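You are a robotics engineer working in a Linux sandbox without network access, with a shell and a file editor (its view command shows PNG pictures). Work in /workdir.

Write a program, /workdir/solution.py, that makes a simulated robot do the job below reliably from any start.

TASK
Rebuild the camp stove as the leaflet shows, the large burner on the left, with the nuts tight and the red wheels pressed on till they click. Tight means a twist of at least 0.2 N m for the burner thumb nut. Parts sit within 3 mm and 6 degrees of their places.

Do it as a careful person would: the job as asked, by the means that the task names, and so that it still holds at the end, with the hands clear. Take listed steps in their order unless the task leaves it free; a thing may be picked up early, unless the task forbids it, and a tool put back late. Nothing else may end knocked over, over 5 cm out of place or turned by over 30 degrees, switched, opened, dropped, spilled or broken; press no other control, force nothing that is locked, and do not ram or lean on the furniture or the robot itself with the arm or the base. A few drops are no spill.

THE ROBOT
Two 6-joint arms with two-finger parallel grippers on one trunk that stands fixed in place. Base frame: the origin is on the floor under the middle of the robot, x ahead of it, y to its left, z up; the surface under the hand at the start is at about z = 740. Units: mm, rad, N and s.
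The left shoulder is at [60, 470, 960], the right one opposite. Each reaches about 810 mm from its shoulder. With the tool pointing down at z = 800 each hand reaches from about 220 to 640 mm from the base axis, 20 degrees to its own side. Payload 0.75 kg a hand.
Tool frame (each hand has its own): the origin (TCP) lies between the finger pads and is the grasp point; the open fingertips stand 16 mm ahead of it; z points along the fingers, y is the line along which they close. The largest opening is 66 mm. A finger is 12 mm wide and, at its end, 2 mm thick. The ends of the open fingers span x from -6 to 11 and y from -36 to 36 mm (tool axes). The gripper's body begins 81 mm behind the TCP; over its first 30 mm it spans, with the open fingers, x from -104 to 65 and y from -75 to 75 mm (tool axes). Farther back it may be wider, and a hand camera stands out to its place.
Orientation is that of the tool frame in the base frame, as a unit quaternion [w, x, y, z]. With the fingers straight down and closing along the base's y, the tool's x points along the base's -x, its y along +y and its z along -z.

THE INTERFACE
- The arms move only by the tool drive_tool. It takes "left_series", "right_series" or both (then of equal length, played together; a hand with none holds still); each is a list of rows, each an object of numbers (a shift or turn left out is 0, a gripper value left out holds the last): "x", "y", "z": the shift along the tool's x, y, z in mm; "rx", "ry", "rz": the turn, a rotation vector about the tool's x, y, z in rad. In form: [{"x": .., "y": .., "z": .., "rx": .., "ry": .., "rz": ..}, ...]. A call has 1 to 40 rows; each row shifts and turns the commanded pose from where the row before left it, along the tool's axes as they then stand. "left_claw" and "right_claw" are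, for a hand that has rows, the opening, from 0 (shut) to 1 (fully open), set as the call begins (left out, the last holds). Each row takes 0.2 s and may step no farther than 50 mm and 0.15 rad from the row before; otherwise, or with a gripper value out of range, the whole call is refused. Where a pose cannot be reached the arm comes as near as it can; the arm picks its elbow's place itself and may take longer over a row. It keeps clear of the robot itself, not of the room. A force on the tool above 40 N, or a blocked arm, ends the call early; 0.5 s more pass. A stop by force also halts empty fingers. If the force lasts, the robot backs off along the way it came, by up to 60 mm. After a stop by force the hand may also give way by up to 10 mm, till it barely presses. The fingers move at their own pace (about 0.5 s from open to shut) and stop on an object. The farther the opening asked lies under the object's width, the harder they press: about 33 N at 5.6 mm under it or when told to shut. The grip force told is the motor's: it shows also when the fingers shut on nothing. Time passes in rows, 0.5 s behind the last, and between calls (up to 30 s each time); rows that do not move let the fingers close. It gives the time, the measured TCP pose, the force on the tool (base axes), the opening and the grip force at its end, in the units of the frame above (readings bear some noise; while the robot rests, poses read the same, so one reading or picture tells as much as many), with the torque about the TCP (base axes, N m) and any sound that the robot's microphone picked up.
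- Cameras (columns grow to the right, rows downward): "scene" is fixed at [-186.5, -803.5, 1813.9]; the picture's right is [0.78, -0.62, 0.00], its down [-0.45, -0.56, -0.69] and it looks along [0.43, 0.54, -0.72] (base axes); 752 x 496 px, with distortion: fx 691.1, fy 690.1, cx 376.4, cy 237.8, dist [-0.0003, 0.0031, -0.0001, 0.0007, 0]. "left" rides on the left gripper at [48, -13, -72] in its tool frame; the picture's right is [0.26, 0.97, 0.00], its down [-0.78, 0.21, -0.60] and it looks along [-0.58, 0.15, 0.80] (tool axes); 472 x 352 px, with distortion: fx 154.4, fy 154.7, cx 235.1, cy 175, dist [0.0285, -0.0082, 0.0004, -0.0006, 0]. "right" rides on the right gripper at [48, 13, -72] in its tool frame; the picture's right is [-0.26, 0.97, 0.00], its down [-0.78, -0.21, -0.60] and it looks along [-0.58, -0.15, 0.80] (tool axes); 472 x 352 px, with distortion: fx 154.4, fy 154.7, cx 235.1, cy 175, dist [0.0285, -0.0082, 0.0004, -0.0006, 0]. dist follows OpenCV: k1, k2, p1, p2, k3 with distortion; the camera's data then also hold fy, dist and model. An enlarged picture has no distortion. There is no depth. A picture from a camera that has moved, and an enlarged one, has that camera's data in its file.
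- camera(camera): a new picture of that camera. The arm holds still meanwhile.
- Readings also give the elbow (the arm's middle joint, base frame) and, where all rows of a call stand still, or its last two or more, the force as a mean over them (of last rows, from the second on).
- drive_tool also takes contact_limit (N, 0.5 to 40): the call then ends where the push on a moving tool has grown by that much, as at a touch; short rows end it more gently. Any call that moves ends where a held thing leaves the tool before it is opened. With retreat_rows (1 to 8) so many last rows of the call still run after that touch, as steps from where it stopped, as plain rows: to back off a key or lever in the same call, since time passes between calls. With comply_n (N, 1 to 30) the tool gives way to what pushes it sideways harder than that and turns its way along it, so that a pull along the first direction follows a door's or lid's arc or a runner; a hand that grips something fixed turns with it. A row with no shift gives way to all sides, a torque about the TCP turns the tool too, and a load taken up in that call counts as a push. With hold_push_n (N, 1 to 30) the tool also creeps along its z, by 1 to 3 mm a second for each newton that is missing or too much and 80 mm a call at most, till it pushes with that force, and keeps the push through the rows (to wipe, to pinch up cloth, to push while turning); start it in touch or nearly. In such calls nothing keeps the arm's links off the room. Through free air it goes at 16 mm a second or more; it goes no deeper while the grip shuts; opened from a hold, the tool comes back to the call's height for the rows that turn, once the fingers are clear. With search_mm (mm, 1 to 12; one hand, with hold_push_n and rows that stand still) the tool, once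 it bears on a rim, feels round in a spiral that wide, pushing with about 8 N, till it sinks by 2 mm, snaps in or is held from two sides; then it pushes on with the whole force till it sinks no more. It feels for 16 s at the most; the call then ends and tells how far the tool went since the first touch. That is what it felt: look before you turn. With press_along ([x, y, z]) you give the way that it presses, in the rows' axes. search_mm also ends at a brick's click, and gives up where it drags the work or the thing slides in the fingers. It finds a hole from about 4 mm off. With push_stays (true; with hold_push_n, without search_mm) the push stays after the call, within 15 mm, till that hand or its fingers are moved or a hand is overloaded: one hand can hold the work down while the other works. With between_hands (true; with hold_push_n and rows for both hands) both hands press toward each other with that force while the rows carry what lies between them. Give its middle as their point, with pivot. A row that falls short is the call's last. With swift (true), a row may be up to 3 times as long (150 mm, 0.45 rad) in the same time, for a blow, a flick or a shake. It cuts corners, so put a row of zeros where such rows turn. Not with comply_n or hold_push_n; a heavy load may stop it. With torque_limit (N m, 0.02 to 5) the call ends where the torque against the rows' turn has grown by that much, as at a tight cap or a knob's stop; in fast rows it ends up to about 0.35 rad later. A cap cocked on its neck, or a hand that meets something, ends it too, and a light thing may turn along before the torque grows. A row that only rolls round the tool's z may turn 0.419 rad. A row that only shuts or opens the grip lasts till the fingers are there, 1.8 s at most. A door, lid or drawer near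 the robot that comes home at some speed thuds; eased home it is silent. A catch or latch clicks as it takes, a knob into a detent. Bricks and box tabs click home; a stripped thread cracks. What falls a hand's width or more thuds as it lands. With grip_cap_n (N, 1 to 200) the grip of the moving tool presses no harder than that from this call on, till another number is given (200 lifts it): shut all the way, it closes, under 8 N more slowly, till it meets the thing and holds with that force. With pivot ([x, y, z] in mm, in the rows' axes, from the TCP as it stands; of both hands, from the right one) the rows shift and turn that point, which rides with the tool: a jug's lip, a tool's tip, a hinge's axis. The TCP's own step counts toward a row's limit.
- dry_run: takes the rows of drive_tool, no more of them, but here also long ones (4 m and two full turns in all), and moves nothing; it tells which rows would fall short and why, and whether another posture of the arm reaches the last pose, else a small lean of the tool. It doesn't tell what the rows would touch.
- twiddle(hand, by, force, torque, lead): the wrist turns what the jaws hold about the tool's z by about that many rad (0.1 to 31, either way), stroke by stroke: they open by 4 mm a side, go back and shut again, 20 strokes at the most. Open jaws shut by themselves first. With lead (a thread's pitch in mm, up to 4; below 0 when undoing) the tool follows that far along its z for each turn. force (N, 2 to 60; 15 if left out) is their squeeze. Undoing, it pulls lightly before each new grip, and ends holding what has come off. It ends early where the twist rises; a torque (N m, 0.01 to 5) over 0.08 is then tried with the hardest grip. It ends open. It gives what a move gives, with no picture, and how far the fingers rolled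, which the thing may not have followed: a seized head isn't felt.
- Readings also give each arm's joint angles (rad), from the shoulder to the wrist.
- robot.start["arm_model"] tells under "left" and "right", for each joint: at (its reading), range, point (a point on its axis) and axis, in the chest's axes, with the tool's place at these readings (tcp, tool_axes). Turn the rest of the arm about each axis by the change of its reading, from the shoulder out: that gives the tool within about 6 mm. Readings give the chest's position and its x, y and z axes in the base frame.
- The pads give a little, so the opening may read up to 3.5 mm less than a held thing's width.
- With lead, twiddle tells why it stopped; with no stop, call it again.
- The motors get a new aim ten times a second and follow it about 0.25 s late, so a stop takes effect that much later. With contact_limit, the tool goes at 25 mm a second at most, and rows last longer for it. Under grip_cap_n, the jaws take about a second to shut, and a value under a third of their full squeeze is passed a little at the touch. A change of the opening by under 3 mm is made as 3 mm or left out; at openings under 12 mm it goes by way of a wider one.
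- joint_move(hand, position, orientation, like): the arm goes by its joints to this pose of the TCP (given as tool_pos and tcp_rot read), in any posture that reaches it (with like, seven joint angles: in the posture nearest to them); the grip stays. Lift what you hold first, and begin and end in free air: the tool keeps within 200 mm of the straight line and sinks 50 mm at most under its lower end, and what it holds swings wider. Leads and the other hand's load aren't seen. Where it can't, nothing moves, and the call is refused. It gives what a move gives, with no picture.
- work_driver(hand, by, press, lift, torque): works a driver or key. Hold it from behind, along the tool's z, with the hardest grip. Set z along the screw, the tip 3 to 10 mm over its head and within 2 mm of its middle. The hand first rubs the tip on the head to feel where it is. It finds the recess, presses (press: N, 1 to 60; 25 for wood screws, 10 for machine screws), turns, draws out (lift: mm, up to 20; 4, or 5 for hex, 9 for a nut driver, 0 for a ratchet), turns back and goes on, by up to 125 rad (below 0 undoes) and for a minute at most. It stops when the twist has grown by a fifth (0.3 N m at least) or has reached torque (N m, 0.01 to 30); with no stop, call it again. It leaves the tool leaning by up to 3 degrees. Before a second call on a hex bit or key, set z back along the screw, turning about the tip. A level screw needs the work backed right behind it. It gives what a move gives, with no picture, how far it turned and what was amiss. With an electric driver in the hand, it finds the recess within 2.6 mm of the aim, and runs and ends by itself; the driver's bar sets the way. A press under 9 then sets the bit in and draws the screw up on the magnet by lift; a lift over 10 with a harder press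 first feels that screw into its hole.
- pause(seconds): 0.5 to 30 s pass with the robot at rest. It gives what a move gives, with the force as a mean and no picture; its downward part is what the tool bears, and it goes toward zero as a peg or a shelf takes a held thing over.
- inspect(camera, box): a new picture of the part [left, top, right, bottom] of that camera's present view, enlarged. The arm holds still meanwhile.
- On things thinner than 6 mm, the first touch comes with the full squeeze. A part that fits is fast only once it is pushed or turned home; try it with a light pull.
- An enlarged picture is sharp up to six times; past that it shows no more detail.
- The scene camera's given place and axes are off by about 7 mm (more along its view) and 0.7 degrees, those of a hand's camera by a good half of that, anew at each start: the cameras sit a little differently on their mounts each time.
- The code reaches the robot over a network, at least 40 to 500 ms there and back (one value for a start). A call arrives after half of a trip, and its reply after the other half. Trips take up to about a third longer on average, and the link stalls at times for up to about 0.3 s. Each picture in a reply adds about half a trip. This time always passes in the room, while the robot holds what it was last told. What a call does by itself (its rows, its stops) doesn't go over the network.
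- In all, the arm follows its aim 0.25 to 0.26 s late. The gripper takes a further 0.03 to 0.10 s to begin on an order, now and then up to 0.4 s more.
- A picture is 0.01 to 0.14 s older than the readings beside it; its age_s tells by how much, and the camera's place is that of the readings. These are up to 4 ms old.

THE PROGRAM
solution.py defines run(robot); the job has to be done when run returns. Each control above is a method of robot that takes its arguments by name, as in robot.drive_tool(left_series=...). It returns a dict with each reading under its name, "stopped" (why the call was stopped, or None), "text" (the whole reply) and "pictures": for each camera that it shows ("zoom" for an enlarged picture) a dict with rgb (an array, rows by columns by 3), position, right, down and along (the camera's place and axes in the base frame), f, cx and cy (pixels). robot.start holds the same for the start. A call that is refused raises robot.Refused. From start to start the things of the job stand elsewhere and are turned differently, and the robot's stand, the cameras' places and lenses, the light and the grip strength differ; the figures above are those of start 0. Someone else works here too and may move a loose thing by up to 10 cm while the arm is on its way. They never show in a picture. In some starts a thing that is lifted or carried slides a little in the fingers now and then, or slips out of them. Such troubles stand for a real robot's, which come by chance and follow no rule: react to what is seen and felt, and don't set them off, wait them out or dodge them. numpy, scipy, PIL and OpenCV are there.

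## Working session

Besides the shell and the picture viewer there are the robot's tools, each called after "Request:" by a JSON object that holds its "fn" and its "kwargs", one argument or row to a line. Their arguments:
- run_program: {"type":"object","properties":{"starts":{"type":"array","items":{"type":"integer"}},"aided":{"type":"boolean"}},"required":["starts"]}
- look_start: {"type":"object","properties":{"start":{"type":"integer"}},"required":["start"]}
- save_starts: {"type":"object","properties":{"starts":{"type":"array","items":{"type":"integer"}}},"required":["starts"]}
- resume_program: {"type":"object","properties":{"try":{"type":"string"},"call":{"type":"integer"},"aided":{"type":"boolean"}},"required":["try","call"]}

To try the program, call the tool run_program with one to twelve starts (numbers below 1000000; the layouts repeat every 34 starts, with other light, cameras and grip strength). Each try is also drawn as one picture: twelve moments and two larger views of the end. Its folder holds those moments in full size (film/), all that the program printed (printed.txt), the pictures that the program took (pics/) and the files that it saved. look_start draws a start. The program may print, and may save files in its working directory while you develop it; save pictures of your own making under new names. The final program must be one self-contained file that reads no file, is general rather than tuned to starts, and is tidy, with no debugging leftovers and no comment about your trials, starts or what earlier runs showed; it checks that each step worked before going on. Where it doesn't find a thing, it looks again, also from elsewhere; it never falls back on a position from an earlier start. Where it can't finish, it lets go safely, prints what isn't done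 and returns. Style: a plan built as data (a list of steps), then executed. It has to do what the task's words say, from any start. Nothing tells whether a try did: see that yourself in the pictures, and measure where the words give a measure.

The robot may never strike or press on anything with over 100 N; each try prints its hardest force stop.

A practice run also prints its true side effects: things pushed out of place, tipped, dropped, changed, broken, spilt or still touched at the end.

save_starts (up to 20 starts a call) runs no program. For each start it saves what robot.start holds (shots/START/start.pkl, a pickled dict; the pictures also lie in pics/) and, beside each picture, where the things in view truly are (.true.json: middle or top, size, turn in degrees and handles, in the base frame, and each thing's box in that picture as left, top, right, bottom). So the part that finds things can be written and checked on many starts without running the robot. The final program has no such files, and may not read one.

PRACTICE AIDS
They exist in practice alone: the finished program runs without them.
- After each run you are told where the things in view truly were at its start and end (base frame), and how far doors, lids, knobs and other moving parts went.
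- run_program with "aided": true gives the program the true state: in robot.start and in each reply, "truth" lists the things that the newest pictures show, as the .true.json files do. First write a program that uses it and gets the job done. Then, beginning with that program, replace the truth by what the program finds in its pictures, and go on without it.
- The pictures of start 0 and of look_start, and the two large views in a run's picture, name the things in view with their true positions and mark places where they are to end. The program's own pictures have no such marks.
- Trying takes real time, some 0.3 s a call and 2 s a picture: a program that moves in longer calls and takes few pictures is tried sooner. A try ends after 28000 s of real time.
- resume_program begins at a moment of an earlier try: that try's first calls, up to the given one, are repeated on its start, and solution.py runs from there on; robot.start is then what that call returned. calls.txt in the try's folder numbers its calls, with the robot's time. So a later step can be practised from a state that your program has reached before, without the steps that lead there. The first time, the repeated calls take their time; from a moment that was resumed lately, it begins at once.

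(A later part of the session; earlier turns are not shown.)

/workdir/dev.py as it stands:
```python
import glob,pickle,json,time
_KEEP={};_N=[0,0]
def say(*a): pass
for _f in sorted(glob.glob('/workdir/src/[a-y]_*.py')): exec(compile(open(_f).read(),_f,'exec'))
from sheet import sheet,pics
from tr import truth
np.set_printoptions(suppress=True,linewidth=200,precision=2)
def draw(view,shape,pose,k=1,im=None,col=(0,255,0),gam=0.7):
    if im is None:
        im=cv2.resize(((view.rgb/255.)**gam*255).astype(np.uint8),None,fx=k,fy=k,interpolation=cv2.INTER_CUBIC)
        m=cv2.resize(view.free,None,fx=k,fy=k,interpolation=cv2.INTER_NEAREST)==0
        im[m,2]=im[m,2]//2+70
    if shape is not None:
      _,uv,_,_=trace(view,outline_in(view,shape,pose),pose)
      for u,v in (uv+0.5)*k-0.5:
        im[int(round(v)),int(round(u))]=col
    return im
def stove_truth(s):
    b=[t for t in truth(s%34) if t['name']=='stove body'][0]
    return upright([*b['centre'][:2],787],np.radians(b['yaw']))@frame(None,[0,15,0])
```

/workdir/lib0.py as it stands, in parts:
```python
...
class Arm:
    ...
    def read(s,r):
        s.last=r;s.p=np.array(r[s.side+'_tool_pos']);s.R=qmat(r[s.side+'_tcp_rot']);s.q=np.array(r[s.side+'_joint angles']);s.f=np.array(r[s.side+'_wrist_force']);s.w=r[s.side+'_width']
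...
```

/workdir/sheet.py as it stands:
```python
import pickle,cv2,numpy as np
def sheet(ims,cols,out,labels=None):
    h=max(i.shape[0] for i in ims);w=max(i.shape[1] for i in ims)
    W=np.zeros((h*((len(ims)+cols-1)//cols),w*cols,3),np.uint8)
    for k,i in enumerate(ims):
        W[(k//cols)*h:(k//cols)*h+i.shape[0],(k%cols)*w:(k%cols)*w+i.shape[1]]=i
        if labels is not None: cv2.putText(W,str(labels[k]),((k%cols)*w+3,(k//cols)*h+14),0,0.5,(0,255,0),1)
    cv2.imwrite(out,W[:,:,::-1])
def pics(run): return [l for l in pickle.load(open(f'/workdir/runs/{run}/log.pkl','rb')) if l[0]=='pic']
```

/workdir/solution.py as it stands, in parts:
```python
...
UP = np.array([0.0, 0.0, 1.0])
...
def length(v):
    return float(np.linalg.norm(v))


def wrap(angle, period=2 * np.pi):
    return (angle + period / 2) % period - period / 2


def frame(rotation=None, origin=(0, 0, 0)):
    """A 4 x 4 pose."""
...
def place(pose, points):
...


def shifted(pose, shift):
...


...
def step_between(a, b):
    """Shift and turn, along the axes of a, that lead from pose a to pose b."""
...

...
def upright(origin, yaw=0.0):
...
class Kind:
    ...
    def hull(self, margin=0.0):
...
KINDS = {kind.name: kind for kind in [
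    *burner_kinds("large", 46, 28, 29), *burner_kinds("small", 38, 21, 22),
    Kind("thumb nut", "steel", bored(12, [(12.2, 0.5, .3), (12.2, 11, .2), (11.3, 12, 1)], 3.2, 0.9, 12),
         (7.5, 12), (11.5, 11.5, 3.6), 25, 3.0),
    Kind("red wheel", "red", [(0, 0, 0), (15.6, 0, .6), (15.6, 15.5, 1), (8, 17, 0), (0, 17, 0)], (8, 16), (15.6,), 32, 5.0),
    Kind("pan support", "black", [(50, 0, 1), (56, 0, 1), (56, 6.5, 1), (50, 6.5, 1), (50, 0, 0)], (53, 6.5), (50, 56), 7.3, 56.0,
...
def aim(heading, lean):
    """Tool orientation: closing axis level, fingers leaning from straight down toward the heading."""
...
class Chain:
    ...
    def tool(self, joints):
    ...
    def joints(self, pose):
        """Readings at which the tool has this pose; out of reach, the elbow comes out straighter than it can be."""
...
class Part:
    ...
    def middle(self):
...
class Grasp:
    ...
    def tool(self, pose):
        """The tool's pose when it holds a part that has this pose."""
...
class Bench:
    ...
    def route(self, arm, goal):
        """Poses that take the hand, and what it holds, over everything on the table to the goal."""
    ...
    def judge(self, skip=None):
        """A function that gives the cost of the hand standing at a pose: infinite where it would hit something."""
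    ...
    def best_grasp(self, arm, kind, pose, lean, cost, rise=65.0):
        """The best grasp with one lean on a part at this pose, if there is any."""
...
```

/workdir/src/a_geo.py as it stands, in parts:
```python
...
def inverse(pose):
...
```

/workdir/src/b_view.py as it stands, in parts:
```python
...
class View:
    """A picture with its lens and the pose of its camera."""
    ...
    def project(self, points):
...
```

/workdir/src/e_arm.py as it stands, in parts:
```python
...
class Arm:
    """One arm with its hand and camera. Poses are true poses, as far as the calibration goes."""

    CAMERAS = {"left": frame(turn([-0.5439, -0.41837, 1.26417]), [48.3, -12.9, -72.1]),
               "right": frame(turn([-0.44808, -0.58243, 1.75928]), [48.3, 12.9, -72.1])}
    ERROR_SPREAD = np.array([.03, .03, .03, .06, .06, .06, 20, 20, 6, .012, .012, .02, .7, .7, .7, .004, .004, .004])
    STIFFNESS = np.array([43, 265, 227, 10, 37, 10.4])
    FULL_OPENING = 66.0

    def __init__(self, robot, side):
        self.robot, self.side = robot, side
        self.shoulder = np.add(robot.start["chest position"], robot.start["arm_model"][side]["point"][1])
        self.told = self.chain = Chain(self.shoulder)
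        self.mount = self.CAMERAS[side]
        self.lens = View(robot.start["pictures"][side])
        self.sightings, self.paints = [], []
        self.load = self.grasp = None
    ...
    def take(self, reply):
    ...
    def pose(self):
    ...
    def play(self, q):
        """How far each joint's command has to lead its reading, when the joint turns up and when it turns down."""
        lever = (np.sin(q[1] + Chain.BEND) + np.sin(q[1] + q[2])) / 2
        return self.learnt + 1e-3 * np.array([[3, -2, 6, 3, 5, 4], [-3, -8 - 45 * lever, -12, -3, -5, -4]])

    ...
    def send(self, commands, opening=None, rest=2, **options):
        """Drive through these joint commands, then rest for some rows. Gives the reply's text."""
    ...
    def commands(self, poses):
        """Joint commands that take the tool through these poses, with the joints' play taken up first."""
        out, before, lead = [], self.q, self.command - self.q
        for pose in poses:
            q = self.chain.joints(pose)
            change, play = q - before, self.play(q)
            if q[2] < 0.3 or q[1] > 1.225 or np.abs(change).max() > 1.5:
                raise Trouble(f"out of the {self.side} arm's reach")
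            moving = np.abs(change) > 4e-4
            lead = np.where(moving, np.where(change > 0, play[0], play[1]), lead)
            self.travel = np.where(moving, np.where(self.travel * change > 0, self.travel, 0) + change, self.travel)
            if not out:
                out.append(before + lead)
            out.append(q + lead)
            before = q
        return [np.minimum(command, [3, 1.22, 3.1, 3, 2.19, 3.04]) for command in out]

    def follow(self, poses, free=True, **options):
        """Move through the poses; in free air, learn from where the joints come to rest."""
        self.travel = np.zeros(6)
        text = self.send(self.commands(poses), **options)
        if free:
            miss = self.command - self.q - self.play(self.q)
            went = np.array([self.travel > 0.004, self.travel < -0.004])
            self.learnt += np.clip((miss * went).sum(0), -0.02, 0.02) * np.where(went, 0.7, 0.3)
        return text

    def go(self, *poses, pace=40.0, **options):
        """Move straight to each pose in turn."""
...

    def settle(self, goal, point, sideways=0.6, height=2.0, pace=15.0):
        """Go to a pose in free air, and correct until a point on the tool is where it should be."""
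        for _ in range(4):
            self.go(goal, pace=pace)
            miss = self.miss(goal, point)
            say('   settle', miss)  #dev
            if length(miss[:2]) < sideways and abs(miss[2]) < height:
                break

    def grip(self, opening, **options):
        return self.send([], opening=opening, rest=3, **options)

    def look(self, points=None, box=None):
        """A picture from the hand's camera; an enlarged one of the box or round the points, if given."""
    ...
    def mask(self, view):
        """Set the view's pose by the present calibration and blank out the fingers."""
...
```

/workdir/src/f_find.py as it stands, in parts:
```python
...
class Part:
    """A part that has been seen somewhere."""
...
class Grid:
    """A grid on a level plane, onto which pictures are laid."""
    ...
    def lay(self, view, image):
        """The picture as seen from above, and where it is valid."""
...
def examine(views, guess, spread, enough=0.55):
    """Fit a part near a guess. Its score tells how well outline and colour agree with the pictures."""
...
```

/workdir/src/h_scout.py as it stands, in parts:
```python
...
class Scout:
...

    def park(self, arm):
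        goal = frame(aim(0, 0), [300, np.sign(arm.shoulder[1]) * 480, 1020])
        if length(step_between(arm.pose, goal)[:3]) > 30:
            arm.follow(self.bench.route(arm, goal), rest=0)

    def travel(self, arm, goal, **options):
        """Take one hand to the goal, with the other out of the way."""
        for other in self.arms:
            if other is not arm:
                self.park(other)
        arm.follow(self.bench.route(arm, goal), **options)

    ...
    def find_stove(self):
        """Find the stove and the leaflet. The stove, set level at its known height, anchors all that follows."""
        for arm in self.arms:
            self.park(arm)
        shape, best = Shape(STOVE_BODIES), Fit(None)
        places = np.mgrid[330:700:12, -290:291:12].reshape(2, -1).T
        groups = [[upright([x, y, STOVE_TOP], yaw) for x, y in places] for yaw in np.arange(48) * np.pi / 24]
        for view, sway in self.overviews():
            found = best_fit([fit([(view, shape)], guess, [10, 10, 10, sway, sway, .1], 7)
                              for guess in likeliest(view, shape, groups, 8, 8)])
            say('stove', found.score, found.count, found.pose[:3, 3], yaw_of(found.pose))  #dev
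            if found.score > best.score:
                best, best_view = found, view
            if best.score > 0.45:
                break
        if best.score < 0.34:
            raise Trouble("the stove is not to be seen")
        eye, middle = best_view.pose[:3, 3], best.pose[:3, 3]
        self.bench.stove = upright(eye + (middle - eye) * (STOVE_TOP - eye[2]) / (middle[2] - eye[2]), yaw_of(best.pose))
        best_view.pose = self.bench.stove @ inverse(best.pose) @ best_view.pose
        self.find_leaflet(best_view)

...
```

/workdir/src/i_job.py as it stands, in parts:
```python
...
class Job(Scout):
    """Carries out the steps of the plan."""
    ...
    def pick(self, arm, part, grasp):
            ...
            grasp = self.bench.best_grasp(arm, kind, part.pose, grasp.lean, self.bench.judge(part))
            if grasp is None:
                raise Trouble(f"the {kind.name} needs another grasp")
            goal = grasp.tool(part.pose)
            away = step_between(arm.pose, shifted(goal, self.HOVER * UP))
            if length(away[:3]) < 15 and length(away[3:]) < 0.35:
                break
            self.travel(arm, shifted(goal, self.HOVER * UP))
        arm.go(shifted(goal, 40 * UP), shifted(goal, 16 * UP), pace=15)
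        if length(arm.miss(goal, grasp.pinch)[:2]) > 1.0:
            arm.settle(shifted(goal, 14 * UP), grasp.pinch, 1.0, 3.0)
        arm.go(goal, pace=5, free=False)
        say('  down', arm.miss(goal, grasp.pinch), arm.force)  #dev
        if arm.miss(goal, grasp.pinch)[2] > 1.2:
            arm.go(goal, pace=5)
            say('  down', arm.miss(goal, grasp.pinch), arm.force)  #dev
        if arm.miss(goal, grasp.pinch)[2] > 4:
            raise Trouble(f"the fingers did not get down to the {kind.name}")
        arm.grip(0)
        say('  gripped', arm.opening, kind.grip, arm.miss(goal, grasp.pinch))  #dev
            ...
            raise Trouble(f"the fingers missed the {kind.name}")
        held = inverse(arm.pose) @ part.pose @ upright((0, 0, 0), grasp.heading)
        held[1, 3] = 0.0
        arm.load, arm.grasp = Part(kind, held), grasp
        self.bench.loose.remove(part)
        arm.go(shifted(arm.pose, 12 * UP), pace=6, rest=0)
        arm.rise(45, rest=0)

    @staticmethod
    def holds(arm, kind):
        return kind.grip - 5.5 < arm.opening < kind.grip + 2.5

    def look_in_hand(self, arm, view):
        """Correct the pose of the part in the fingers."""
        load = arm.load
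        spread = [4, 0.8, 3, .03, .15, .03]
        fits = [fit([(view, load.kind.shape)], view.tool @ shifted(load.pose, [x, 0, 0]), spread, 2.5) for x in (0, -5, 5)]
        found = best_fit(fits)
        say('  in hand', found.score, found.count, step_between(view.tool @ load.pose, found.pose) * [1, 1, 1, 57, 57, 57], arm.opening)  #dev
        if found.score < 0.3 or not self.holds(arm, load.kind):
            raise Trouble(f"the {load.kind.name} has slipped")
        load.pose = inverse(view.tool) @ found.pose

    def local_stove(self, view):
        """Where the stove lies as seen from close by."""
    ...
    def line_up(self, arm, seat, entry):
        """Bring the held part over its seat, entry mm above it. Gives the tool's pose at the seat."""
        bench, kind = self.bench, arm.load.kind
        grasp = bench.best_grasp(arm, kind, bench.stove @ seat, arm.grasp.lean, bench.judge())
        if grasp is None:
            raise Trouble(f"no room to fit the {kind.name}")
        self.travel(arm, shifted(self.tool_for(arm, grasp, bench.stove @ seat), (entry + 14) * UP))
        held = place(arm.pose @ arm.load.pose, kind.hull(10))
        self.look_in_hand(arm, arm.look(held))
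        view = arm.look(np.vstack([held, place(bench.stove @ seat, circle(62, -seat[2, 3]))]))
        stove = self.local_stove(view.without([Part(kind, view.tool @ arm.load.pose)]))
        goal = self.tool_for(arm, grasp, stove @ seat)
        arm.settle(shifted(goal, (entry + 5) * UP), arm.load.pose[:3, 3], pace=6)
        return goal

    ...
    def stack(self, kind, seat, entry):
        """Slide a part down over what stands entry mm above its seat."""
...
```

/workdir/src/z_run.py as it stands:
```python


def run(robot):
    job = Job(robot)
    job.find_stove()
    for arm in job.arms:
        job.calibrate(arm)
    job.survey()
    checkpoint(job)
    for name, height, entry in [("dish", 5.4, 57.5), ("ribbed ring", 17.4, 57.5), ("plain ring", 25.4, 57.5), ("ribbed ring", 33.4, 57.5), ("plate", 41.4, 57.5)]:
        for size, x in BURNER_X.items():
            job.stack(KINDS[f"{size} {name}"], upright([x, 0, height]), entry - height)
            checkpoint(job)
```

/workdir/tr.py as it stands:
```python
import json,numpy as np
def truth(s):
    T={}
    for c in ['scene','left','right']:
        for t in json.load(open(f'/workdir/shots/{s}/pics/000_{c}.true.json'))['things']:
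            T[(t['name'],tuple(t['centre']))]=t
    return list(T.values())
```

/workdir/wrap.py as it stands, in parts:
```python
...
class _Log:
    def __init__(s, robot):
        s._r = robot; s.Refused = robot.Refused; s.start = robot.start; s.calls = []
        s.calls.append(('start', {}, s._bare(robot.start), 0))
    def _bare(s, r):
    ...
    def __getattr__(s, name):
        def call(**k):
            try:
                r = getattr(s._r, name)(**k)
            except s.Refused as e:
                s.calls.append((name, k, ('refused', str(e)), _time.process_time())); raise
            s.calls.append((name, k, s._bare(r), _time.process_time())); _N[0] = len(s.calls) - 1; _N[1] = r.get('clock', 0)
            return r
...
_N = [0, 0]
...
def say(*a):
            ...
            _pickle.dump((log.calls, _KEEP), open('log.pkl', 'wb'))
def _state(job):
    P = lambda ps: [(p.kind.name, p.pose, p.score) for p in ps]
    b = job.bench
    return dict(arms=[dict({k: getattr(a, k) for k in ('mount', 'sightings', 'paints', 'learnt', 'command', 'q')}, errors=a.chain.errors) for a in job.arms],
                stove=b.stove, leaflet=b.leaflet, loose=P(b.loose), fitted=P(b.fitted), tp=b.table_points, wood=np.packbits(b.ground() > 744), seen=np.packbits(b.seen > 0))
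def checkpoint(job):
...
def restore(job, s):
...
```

```bash
cd /workdir; python3 - <<'E'
from dev import *
C,K=pickle.load(open(sorted(glob.glob('runs/*'))[-1]+'/log.pkl','rb'))
np.set_printoptions(formatter={'float':lambda x:f'{x:3.0f}'})
for k,a,b,c in K['o']: print(k,a[[0,2]],b,' '.join(f'{x:5.1f}' for x in c))
E
```

```text
tiny [  0   0] [ -2   7  13   5   4   4]  -3.6  -3.6  -8.0
tiny [  0   0] [ -2   7  10   3   4   2]  -3.2  -3.1  -7.8
tiny [  0   0] [ -2   9   8   3   4   2]  -2.9  -2.8  -7.6
tiny [  0   0] [ -1   9   8   3   4   2]  -2.7  -2.6  -7.5
tiny [  0   0] [ -1   9   6   3   4   2]  -2.7  -2.5  -7.5
tiny [  0   0] [ -1   9   6   3   4   2]  -2.6  -2.4  -7.4
tiny [  0   0] [ -1  11   6   3   4   2]  -2.5  -2.3  -7.4
tiny [  0   0] [ -1  11   5   3   4   2]  -2.5  -2.2  -7.4
tiny [  0   0] [ -1  11   5   3   4   2]  -2.4  -2.2  -7.5
tiny [  0   0] [ -1  11   5   3   6   2]  -2.4  -2.1  -7.5
waist [  1   0] [ -1  11   5   3   6   2]  -2.4  -2.0  -7.6
waist [  2   0] [ -1  11   3   3   6   2]  -2.3  -1.9  -7.6
waist [  3   0] [  1  13   5   1   6   2]  -2.5  -1.3  -7.7
waist [  4   0] [  1  13   3   1   6   2]  -2.5  -1.2  -7.8
waist [  5   0] [  3  13   3   1   4   2]  -3.0  -0.3  -8.0
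waist [  6   0] [  5  13   3   0   4   2]  -3.6   0.0  -8.1
waist [  7   0] [  5  13   5   0   4   2]  -3.7   0.0  -8.3
waist [  8   0] [  6  13   5   0   4   2]  -4.1   1.0  -8.3
waist [  9   0] [  8  13   3   0   4   4]  -4.6   1.6  -8.5
waist [ 10   0] [  8  14   3   0   4   4]  -4.6   1.7  -8.6
waist [ 11   0] [ 12  14   3  -2   4   6]  -5.3   2.6  -8.5
waist [ 12   0] [ 12  14   3   3   6  -1]  -6.3   3.9  -8.6
elbow [ 12   2] [ 12  14   1   3   6  -3]  -6.2   4.0  -8.6
elbow [ 12   4] [ 12  14   3   5   4  -3]  -6.1   4.0  -9.1
elbow [ 12   6] [ 12  14  12   1   1  -3]  -7.3   2.6 -11.7
elbow [ 12   8] [ 12  14  12   0   1  -1]  -7.3   2.6 -11.8
elbow [ 12  10] [ 12  14  17   0  -1  -1]  -8.0   2.0 -13.5
elbow [ 12  12] [ 12  16  17   3   1  -1]  -8.8   2.2 -13.9
elbow [ 12  14] [ 12  16  17   3   1  -1]  -8.8   2.2 -14.0
elbow [ 12  16] [ 12  16  17   3   1  -1]  -8.8   2.1 -14.2
elbow [ 12  18] [ 12  16  24   0  -3  -1]  -9.6   1.1 -16.0
elbow [ 12  20] [ 12  16  24   3  -3  -1] -10.2   1.4 -16.5
elbow [ 12  22] [ 12  16  24   3  -3  -1] -10.2   1.3 -16.6
elbow [ 12  24] [ 12  16  25   3  -3  -1] -10.4   1.2 -16.9
same [ 32  24] [ 29  16  27   1  -3  -1] -16.4   8.0 -17.9
same [ 12  24] [ 15  16  27  -2  -3  -1] -11.5   1.3 -18.2
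same [ 32  24] [ 29  16  27   1  -3  -1] -16.2   7.8 -18.2
same [ 12  24] [ 13  18  27   3  -1  -1] -11.3   1.0 -18.0
same [ 32  24] [ 31  16  27   0  -1   0] -17.1   8.2 -18.0
same [ 12  24] [ 13  18  27   3  -1   0] -11.5   1.3 -18.3
same [ 32  24] [ 33  18  27  -2  -1   2] -17.0   8.7 -18.3
same [ 12  24] [ 15  18  25   1   2   0] -12.5   1.6 -18.4
same [ 32  24] [ 34  18  25   1   6   2] -18.5   9.1 -18.6
same [ 12  24] [ 17  18  25   0   2   2] -12.8   1.9 -18.5
slow [ 32  24] [ 31  18  25   1   4   0] -17.6   8.2 -18.6
slow [ 12  24] [ 15  18  25   1   4   0] -12.1   1.1 -18.4
slow [ 32  24] [ 31  18  25   1   1   0] -16.9   8.7 -18.7
slow [ 12  24] [ 15  20  22   0   8  -1] -12.2   1.4 -18.0
slow [ 32  24] [ 33  20  24  -4   4   4] -17.0   8.8 -18.6
slow [ 12  24] [ 17  20  25  -2   2   0] -12.4   1.9 -19.1
slow [ 32  24] [ 29  20  27   3  -1  -1] -17.1   7.7 -20.0
slow [ 12  24] [ 17  20  29   0  -1   0] -13.0   1.6 -20.5
```

```bash
cd /workdir; cat > ed.py <<'E'
def sub(f,a,b):
    f='/workdir/src/'+f if not f.startswith('/') else f
    s=open(f).read();assert s.count(a)==1,(f,a,s.count(a));open(f,'w').write(s.replace(a,b))
def cut(f,a,b,new):
    f='/workdir/src/'+f if not f.startswith('/') else f
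    s=open(f).read();assert s.count(a)==1,(f,a,s.count(a));i=s.index(a);j=s.index(b,i) if b else len(s);open(f,'w').write(s[:i]+new+s[j:])
E
python3 - <<'E'
from ed import *
sub('e_arm.py',"[[3, -2, 6, 3, 5, 4], [-3, -8 - 45 * lever, -12, -3, -5, -4]]","[[1.5, 8 - 20 * lever, 0, 2, 2, 3], [-1.5, -55 * lever, -9, -2, -5, -3]]")
sub('e_arm.py',"moving = np.abs(change) > 4e-4","moving = np.abs(change) > self.LEAST_MOVE / len(poses)")
sub('e_arm.py',"    FULL_OPENING = 66.0\n","    LEAST_MOVE = 1e-3 * np.array([1, 2, 2.5, 2.5, 2.5, 2.5])\n    FULL_OPENING = 66.0\n")
cut('e_arm.py',"    def follow(","    def go(",'''    def follow(self, poses, free=True, rest=2, **options):
        """Move through the poses; in free air, learn from where the joints come to rest."""
        self.travel = np.zeros(6)
        text = self.send(self.commands(poses), rest=rest, **options)
        if free and rest:
            miss = self.command - self.q - self.play(self.q)
            went = np.array([self.travel > 0.004, self.travel < -0.004])
            self.learnt += np.clip((miss * went).sum(0), -0.012, 0.012) * np.where(went, 0.3, 0.15)
        return text

    def jump(self, pose):
        """Go to a pose in open air by the joints; afterwards the command is exactly known."""
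        command = self.chain.joints(pose)
        told = self.told.tool(command)
        x, y, z, w = Rotation.from_matrix(told[:3, :3]).as_quat().tolist()
        reply = self.robot.joint_move(hand=self.side, position=told[:3, 3].tolist(), orientation=[w, x, y, z])
        self.take(reply)
        self.command = self.q.copy() if reply["stopped"] else command

''')
cut('e_arm.py',"    def settle(","    def grip(",'''    def settle(self, goal, point, high, low, sideways=0.8):
        """Come down toward the goal from high to low (mm) in stages, until a point on the tool is right above it."""
        for height in np.linspace(high, low, 4):
            self.go(shifted(goal, height * UP), pace=10)
            say('   settle', self.miss(shifted(goal, height * UP), point))  #dev
            if length(self.miss(goal, point)[:2]) < sideways:
                break

''')
cut('i_job.py',"        arm.go(shifted(goal, 40 * UP)","        arm.go(goal, pace=5, free=False)",'''        arm.go(shifted(goal, 42 * UP), shifted(goal, 30 * UP), pace=15, rest=0)
        arm.settle(goal, grasp.pinch, 20, 14, 1.5)
''')
sub('i_job.py',"arm.settle(shifted(goal, (entry + 5) * UP), arm.load.pose[:3, 3], pace=6)","arm.settle(goal, arm.load.pose[:3, 3], entry + 9, entry + 3)")
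sub('i_job.py',"(entry + 14) * UP","(entry + 16) * UP")
cut('h_scout.py',"    def park(","    def travel(",'''    @staticmethod
    def home(arm):
        return frame(aim(0, 0), [300, np.sign(arm.shoulder[1]) * 480, 1020])

    def park(self, arm):
        if length(step_between(arm.pose, self.home(arm))[:3]) > 40:
            arm.follow(self.bench.route(arm, self.home(arm)), rest=0)

''')
sub('h_scout.py',"""            self.park(arm)
        shape, best""","""            arm.jump(self.home(arm))
        shape, best""")
E
cat >> wrap.py <<'E'
_RESUME = None
def resumed(job):
    if _RESUME: restore(job, _RESUME[1])
    return bool(_RESUME)
E
python3 - <<'E'
from ed import *
sub('/workdir/wrap.py',"s.calls.append(('start', {}, s._bare(robot.start), 0))","""if _RESUME:
            s.start = _pickle.loads(_RESUME[0])
            for p in s.start['pictures'].values(): p['rgb'] = np.zeros((352, 472, 3), np.uint8)
        s.calls.append(('start', {}, s._bare(s.start), 0))""")
sub('/workdir/wrap.py',"_N[1] = r.get('clock', 0)","_N[1] = r.get('clock', _N[1])")
E
cat > build.py <<'E'
import sys,glob,re,pickle
# build.py [dev|final|main.py] [RUN CALL]
mode=sys.argv[1] if len(sys.argv)>1 else 'dev'
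src=''.join(open(f).read() for f in sorted(glob.glob('/workdir/src/[a-y]_*.py')))
if mode=='final':
    src+=open('/workdir/src/z_run.py').read()
    src=''.join(l for l in src.splitlines(True) if not l.rstrip().endswith('#dev'))
else:
    src+=open('/workdir/src/z_run.py' if mode=='dev' else mode).read()+open('/workdir/wrap.py').read()
    if len(sys.argv)>2:
        C,K=pickle.load(open(glob.glob(f'/workdir/runs/{sys.argv[2]}*')[0]+'/log.pkl','rb'))
        st={k:v for k,v in C[0][2].items() if k!='truth'}
        src+=f'_RESUME = ({pickle.dumps(st)!r}, {K["states"][int(sys.argv[3])]!r})\n'
compile(src,'solution.py','exec')
open('/workdir/solution.py','w').write(src)
print(len(src.splitlines()),'lines')
E
cat > ex/e4.py <<'E'

def brief(r):
    return ' | '.join(l for l in r['text'].split('\n') if not l.startswith(('left','chest','right_elbow','right_joint')))
def run(robot):
    job=Job(robot);resumed(job)
    kind=KINDS['thumb nut'];seat=upright([80,0,49.4])
    arm=job.arms[1];part=min([p for p in job.bench.loose if p.kind is kind],key=lambda p:p.middle[1])
    job.pick(arm,part,job.bench.best_grasp(arm,kind,part.pose,0.0,job.bench.judge(part)))
    goal=job.line_up(arm,seat,8.1);point=arm.load.pose[:3,3]
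    checkpoint(job)
    for h in (7,5,3,1,-2):
        t=arm.go(shifted(goal,h*UP),pace=2,free=False,rest=3);say(h,arm.miss(goal,point),arm.force,arm.opening,[l for l in t.split('\n') if 'ound' in l])
    arm.look(place(goal@arm.load.pose,kind.hull(15)))
    for k in range(6):
        r=robot.twiddle(hand='right',by=12.5,force=15,torque=0.3,lead=1.0);arm.take(r);say(arm.miss(goal,point),brief(r))
        arm.look(place(goal@arm.load.pose,kind.hull(15)))
        if 'no stop' not in r['text'] and k>3: break
E
python3 build.py ex/e4.py 012 282
```

```text
1480 lines
```

Request:
{"fn": "resume_program", "kwargs": {
  "try": "012_start3",
  "call": 282,
  "aided": true
}}

```text
start 3: the program ran to its end; ended at 693 s after 34 calls; force stops 0; side effects: stove nut s is still touched; picture: runs/015_start3/film.png
truly, at the start (base frame, mm): stove body middle [465.0, -25.0, 792.0], turned -90.0 degrees; large burner dish middle [549.0, 209.0, 754.0], turned -177.0 degrees; large ribbed ring middle [401.0, 187.0, 752.0], turned -67.0 degrees; large plain ring middle [312.0, 183.0, 752.0], turned -22.0 degrees; large ribbed ring middle [425.0, 287.0, 752.0], turned -90.0 degrees; large burner plate middle [298.0, 89.0, 744.0], turned -120.0 degrees; pan support middle [620.0, 352.0, 779.0], turned -79.0 degrees; small burner dish middle [296.0, -10.0, 746.0], turned 96.0 degrees; small ribbed ring middle [377.0, -265.0, 752.0], turned 44.0 degrees; small plain ring middle [294.0, -129.0, 744.0], turned 81.0 degrees; small ribbed ring middle [502.0, -289.0, 752.0], turned 79.0 degrees; small burner plate middle [300.0, -198.0, 749.0], turned 38.0 degrees; pan support middle [590.0, -424.0, 780.0], turned 15.0 degrees; gas control wheel middle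 [372.0, 430.0, 748.0], turned 135.0 degrees; burner thumb nut middle [461.0, -424.0, 754.0], turned -26.0 degrees; gas control wheel middle [312.0, -492.0, 748.0], turned 129.0 degrees
truly, at the end (base frame, mm): stove body middle [465.0, -25.0, 792.0], turned -90.0 degrees; large burner dish middle [479.0, 55.0, 799.0], turned 166.0 degrees; large ribbed ring middle [479.0, 55.0, 809.0], turned -49.0 degrees; large plain ring middle [480.0, 56.0, 817.0], turned -76.0 degrees; large ribbed ring middle [479.0, 55.0, 825.0], turned -161.0 degrees; large burner plate middle [480.0, 56.0, 833.0], turned -125.0 degrees; pan support middle [620.0, 352.0, 779.0], turned -79.0 degrees; small burner dish middle [480.0, -105.0, 799.0], turned 55.0 degrees; small ribbed ring middle [480.0, -105.0, 825.0], turned 57.0 degrees; small plain ring middle [480.0, -105.0, 817.0], turned -5.0 degrees; small ribbed ring middle [480.0, -106.0, 809.0], turned 97.0 degrees; small burner plate middle [481.0, -104.0, 833.0], turned -9.0 degrees; pan support middle [590.0, -424.0, 780.0], turned 15.0 degrees; burner thumb nut middle [478.0, 439.0, 746.0], turned 131.0 degrees; gas control wheel middle [372.0, 430.0, 748.0], turned 135.0 degrees; burner thumb nut middle [480.0, -105.0, 848.0], turned -155.0 degrees
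.46  760.18] [-0.25 -0.61  0.43] 1.10
[6 530s]    settle [4.04 0.07 4.34]
[7 532s]    settle [1.95 0.01 2.27]
[8 533s]    settle [0.66 0.09 1.38]
[9 535s]   down [2.2  0.56 1.16] [ 1.1 -0.1  2.7]
[10 536s]   gripped 23.60 25 [2.12 0.29 0.97]
[14 544s]   in hand 0.71 155 [ 0.84  0.58 -3.72 -0.03 -1.57  0.  ] 23.60
[15 544s]   local stove 0.88 324 [-0.33  0.15  0.11  0.1   0.06 -0.01]
[16 545s]    settle [-0.86  0.16 -1.64]
[17 547s]    settle [-1.77 -0.63 -1.11]
[18 548s]    settle [-0.42 -0.1   0.89]
[18 548s] checkpoint 10
[19 550s] 7 [0.47 0.75 8.95] [13.3 11.9  0.2] 23.20 []
[20 552s] 5 [1.   1.09 8.15] [ 5.1  4.4 11.2] 23.20 []
[21 554s] 3 [1.04 1.11 8.04] [-0.8 -1.4  9.4] 23.20 []
[22 556s] 1 [1.04 1.19 8.03] [ 1.9  1.9 12.5] 23.20 []
[23 559s] -2 [1.13 1.21 7.92] [-13.9 -10.4   8.4] 23.20 []
[25 586s] [ 0.79 -0.98  0.55] clock: 586.4 | right_tool_pos: [476.2, -109.7, 862.6] | right_tcp_rot: [-0.008, 0.924, 0.381, -0.019] | right_wrist_force: [0.9, 3.5, 0.7] | right_torque: [-0.15, -0.09, 0.01] | right_width: 23.6 | right_gripper_force: 13.3 | fingers rolled: 2.67 | strokes: 5 | stopped: the arm has no room for the strokes
[27 610s] [ 0.38 -0.8   2.18] clock: 609.7 | right_tool_pos: [476.1, -109.8, 864.3] | right_tcp_rot: [-0.018, 0.927, 0.375, -0.023] | right_wrist_force: [-1.8, 0.9, -0.6] | right_torque: [-0.1, -0.19, 0.03] | right_width: 23.6 | right_gripper_force: 12.0 | fingers rolled: 0.052 | strokes: 3 | stopped: the arm has no room for the strokes
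[29 639s] [ 0.42 -1.29  5.99] clock: 639.3 | right_tool_pos: [477.6, -111.5, 868.1] | right_tcp_rot: [-0.024, 0.848, 0.529, -0.023] | right_wrist_force: [-2.7, -4.0, 0.8] | right_torque: [0.09, -0.27, 0.06] | right_width: 23.9 | right_gripper_force: 12.9 | fingers rolled: 0.052 | strokes: 3 | stopped: the arm has no room for the strokes
[31 669s] [-0.47 -1.62  6.24] clock: 668.7 | right_tool_pos: [475.8, -110.9, 868.5] | right_tcp_rot: [-0.03, 0.929, 0.366, -0.032] | right_wrist_force: [-3.9, -0.9, 0.7] | right_torque: [0.06, -0.1, -0.01] | right_width: 23.9 | right_gripper_force: 12.4 | fingers rolled: 0.052 | strokes: 3 | stopped: the arm has no room for the strokes
[33 693s] [-1.32 -1.82  5.07] clock: 692.8 | right_tool_pos: [475.3, -111.3, 867.4] | right_tcp_rot: [-0.038, 0.93, 0.364, -0.037] | right_wrist_force: [-0.7, 1.3, 0.3] | right_torque: [-0.15, -0.11, 0.03] | right_width: 23.6 | right_gripper_force: 13.3 | fingers rolled: 0.052 | strokes: 3 | stopped: the arm has no room for the strokes
```

```bash
cd /workdir; head -8 runs/015_start3/printed.txt | cut -c1-200; cat > zs.py <<'E'
import glob,cv2,numpy as np,sys
from sheet import sheet
d=glob.glob(f'runs/{sys.argv[1]}*')[0]
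F=sorted(f for f in glob.glob(d+'/pics/*.png') if not f.split('/')[-1].startswith('000_'));F.sort(key=lambda f:int(f.split('/')[-1].split('_')[0]))
F=eval('F'+sys.argv[2]) if sys.argv[2].startswith('[') else [F[int(i)] for i in sys.argv[2].split(',')]
ims=[cv2.resize(((cv2.imread(f)[:,:,::-1]/255.)**.7*255).astype(np.uint8),(472,352)) for f in F]
sheet(ims,min(3,len(ims)),'/tmp/a.png',[f.split('/')[-1][:-4] for f in F])
E
python3 zs.py 015 '[-9:]'
```

```text
[2 525s]   close look thumb nut 0.72 [ 463.34 -420.86  759.75] [-2.22  1.96  6.02] 0.59
[4 528s]   close look thumb nut 0.68 [ 463.1  -421.46  760.18] [-0.25 -0.61  0.43] 1.10
[6 530s]    settle [4.04 0.07 4.34]
[7 532s]    settle [1.95 0.01 2.27]
[8 533s]    settle [0.66 0.09 1.38]
[9 535s]   down [2.2  0.56 1.16] [ 1.1 -0.1  2.7]
[10 536s]   gripped 23.60 25 [2.12 0.29 0.97]
[14 544s]   in hand 0.71 155 [ 0.84  0.58 -3.72 -0.03 -1.57  0.  ] 23.60
```

View /tmp/a.png

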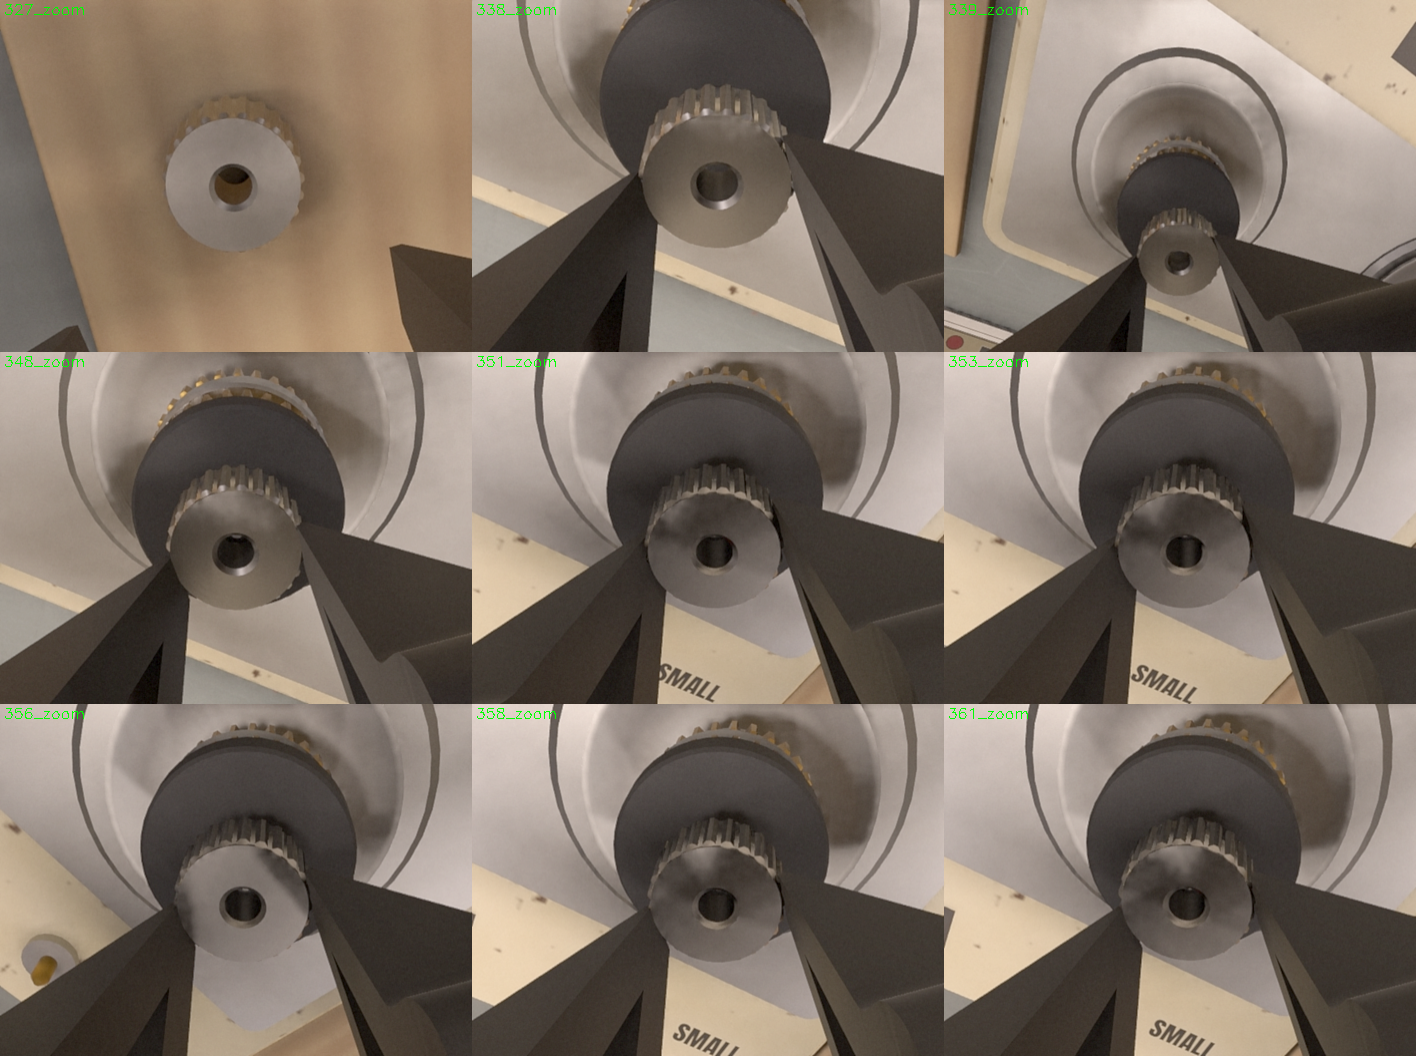

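```bash
cd /workdir; cat >> dev.py <<'E'
import pickle as _pickle
_w=open('/workdir/wrap.py').read();exec(_w[_w.index('def _state'):_w.index('_RESUME = None')])
class Run:
    """A logged try: pictures by call number, and the job's state at its checkpoints."""
    def __init__(s,name):
        s.d=glob.glob(f'/workdir/runs/{name}*')[0];s.C,s.K=pickle.load(open(s.d+'/log.pkl','rb'))
        F=sorted((f for f in glob.glob(s.d+'/pics/*.png') if not f.split('/')[-1].startswith('000_')),key=lambda f:int(f.split('/')[-1].split('_')[0]))
        N=[n for n,c in enumerate(s.C) if c[0] in('camera','inspect') and isinstance(c[2],dict)]
        s.F=dict(zip(N,F[-len(N):]))
        s.start=dict(s.C[0][2]);s.start['pictures']={c:dict(p,rgb=np.zeros((352,472,3),np.uint8)) for c,p in s.start['pictures'].items()}
    def job(s,call):
        j=Job(s);S=s.K['states'];restore(j,S[max([k for k in S if k<=call] or [min(S)])]);return j
    def picture(s,n): return dict(list(s.C[n][2]['pictures'].values())[0],rgb=cv2.imread(s.F[n])[:,:,::-1].copy())
    def view(s,n,job=None):
        job=job or s.job(n);side=s.C[n][1]['camera'];a=job.arms[side=='right'];v=View(s.picture(n))
        v.opening=[c[2][side+'_width'] for c in s.C[:n+1] if isinstance(c[2],dict) and side+'_width' in c[2]][-1]
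        v.q=a.told.joints(v.told@inverse(a.CAMERAS[side]));v.arm=a;return a.mask(v)
E
python3 - <<'E'
from dev import *
r=Run('015');k=KINDS['thumb nut'];ims=[]
for n in (2,4):
    v=r.view(n);g=examine([v],Part(k,upright([465.5,-422.8,748])),6);print(g.middle,g.score)
    eye=v.pose[:3,3];top=place(g.pose,[0,0,12]);c=eye+(top-eye)*(760-eye[2])/(top[2]-eye[2]);print(c)
    G=Grid(c[:2]-16,c[:2]+16,760,0.07);im,_=G.lay(v,v.rgb);im=im.copy()
    for rad in (3.2,4.1,11.3,12,12.5):
        for a in np.arange(0,6.28,.25): im[int((16+rad*np.cos(a))/.07),int((16+rad*np.sin(a))/.07)]=(0,255,0)
    ims.append(im)
    R=np.arange(2,15,.1);A=np.arange(0,6.28,.05);P=c+np.stack([R[:,None]*np.cos(A),R[:,None]*np.sin(A),0*R[:,None]*A],-1);uv=v.project(P).astype(np.float32)
    t=cv2.remap(v.tones,uv[...,0],uv[...,1],cv2.INTER_LINEAR);d=np.linalg.norm(t[2:]-t[:-2],axis=2).mean(1);print([(round(R[i+1],1),round(d[i],2)) for i in range(1,len(d)-1) if d[i]>d[i-1] and d[i]>d[i+1] and d[i]>.2])
ims.append(draw(v,k.shape,g.pose))
sheet(ims,3,'/tmp/a.png')
E
```

```text
[ 463.35 -420.8   759.81] 0.7545346551572929
[ 465.2  -422.17  760.  ]
[(np.float64(3.0), np.float32(1.3)), (np.float64(3.5), np.float32(1.03)), (np.float64(4.2), np.float32(2.53)), (np.float64(11.8), np.float32(2.0)), (np.float64(12.7), np.float32(0.29))]
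[ 463.17 -421.48  760.06] 0.6692492652433554
[ 465.28 -422.08  760.  ]
[(np.float64(3.1), np.float32(1.24)), (np.float64(4.3), np.float32(1.72)), (np.float64(11.8), np.float32(1.24)), (np.float64(12.6), np.float32(0.25))]
```

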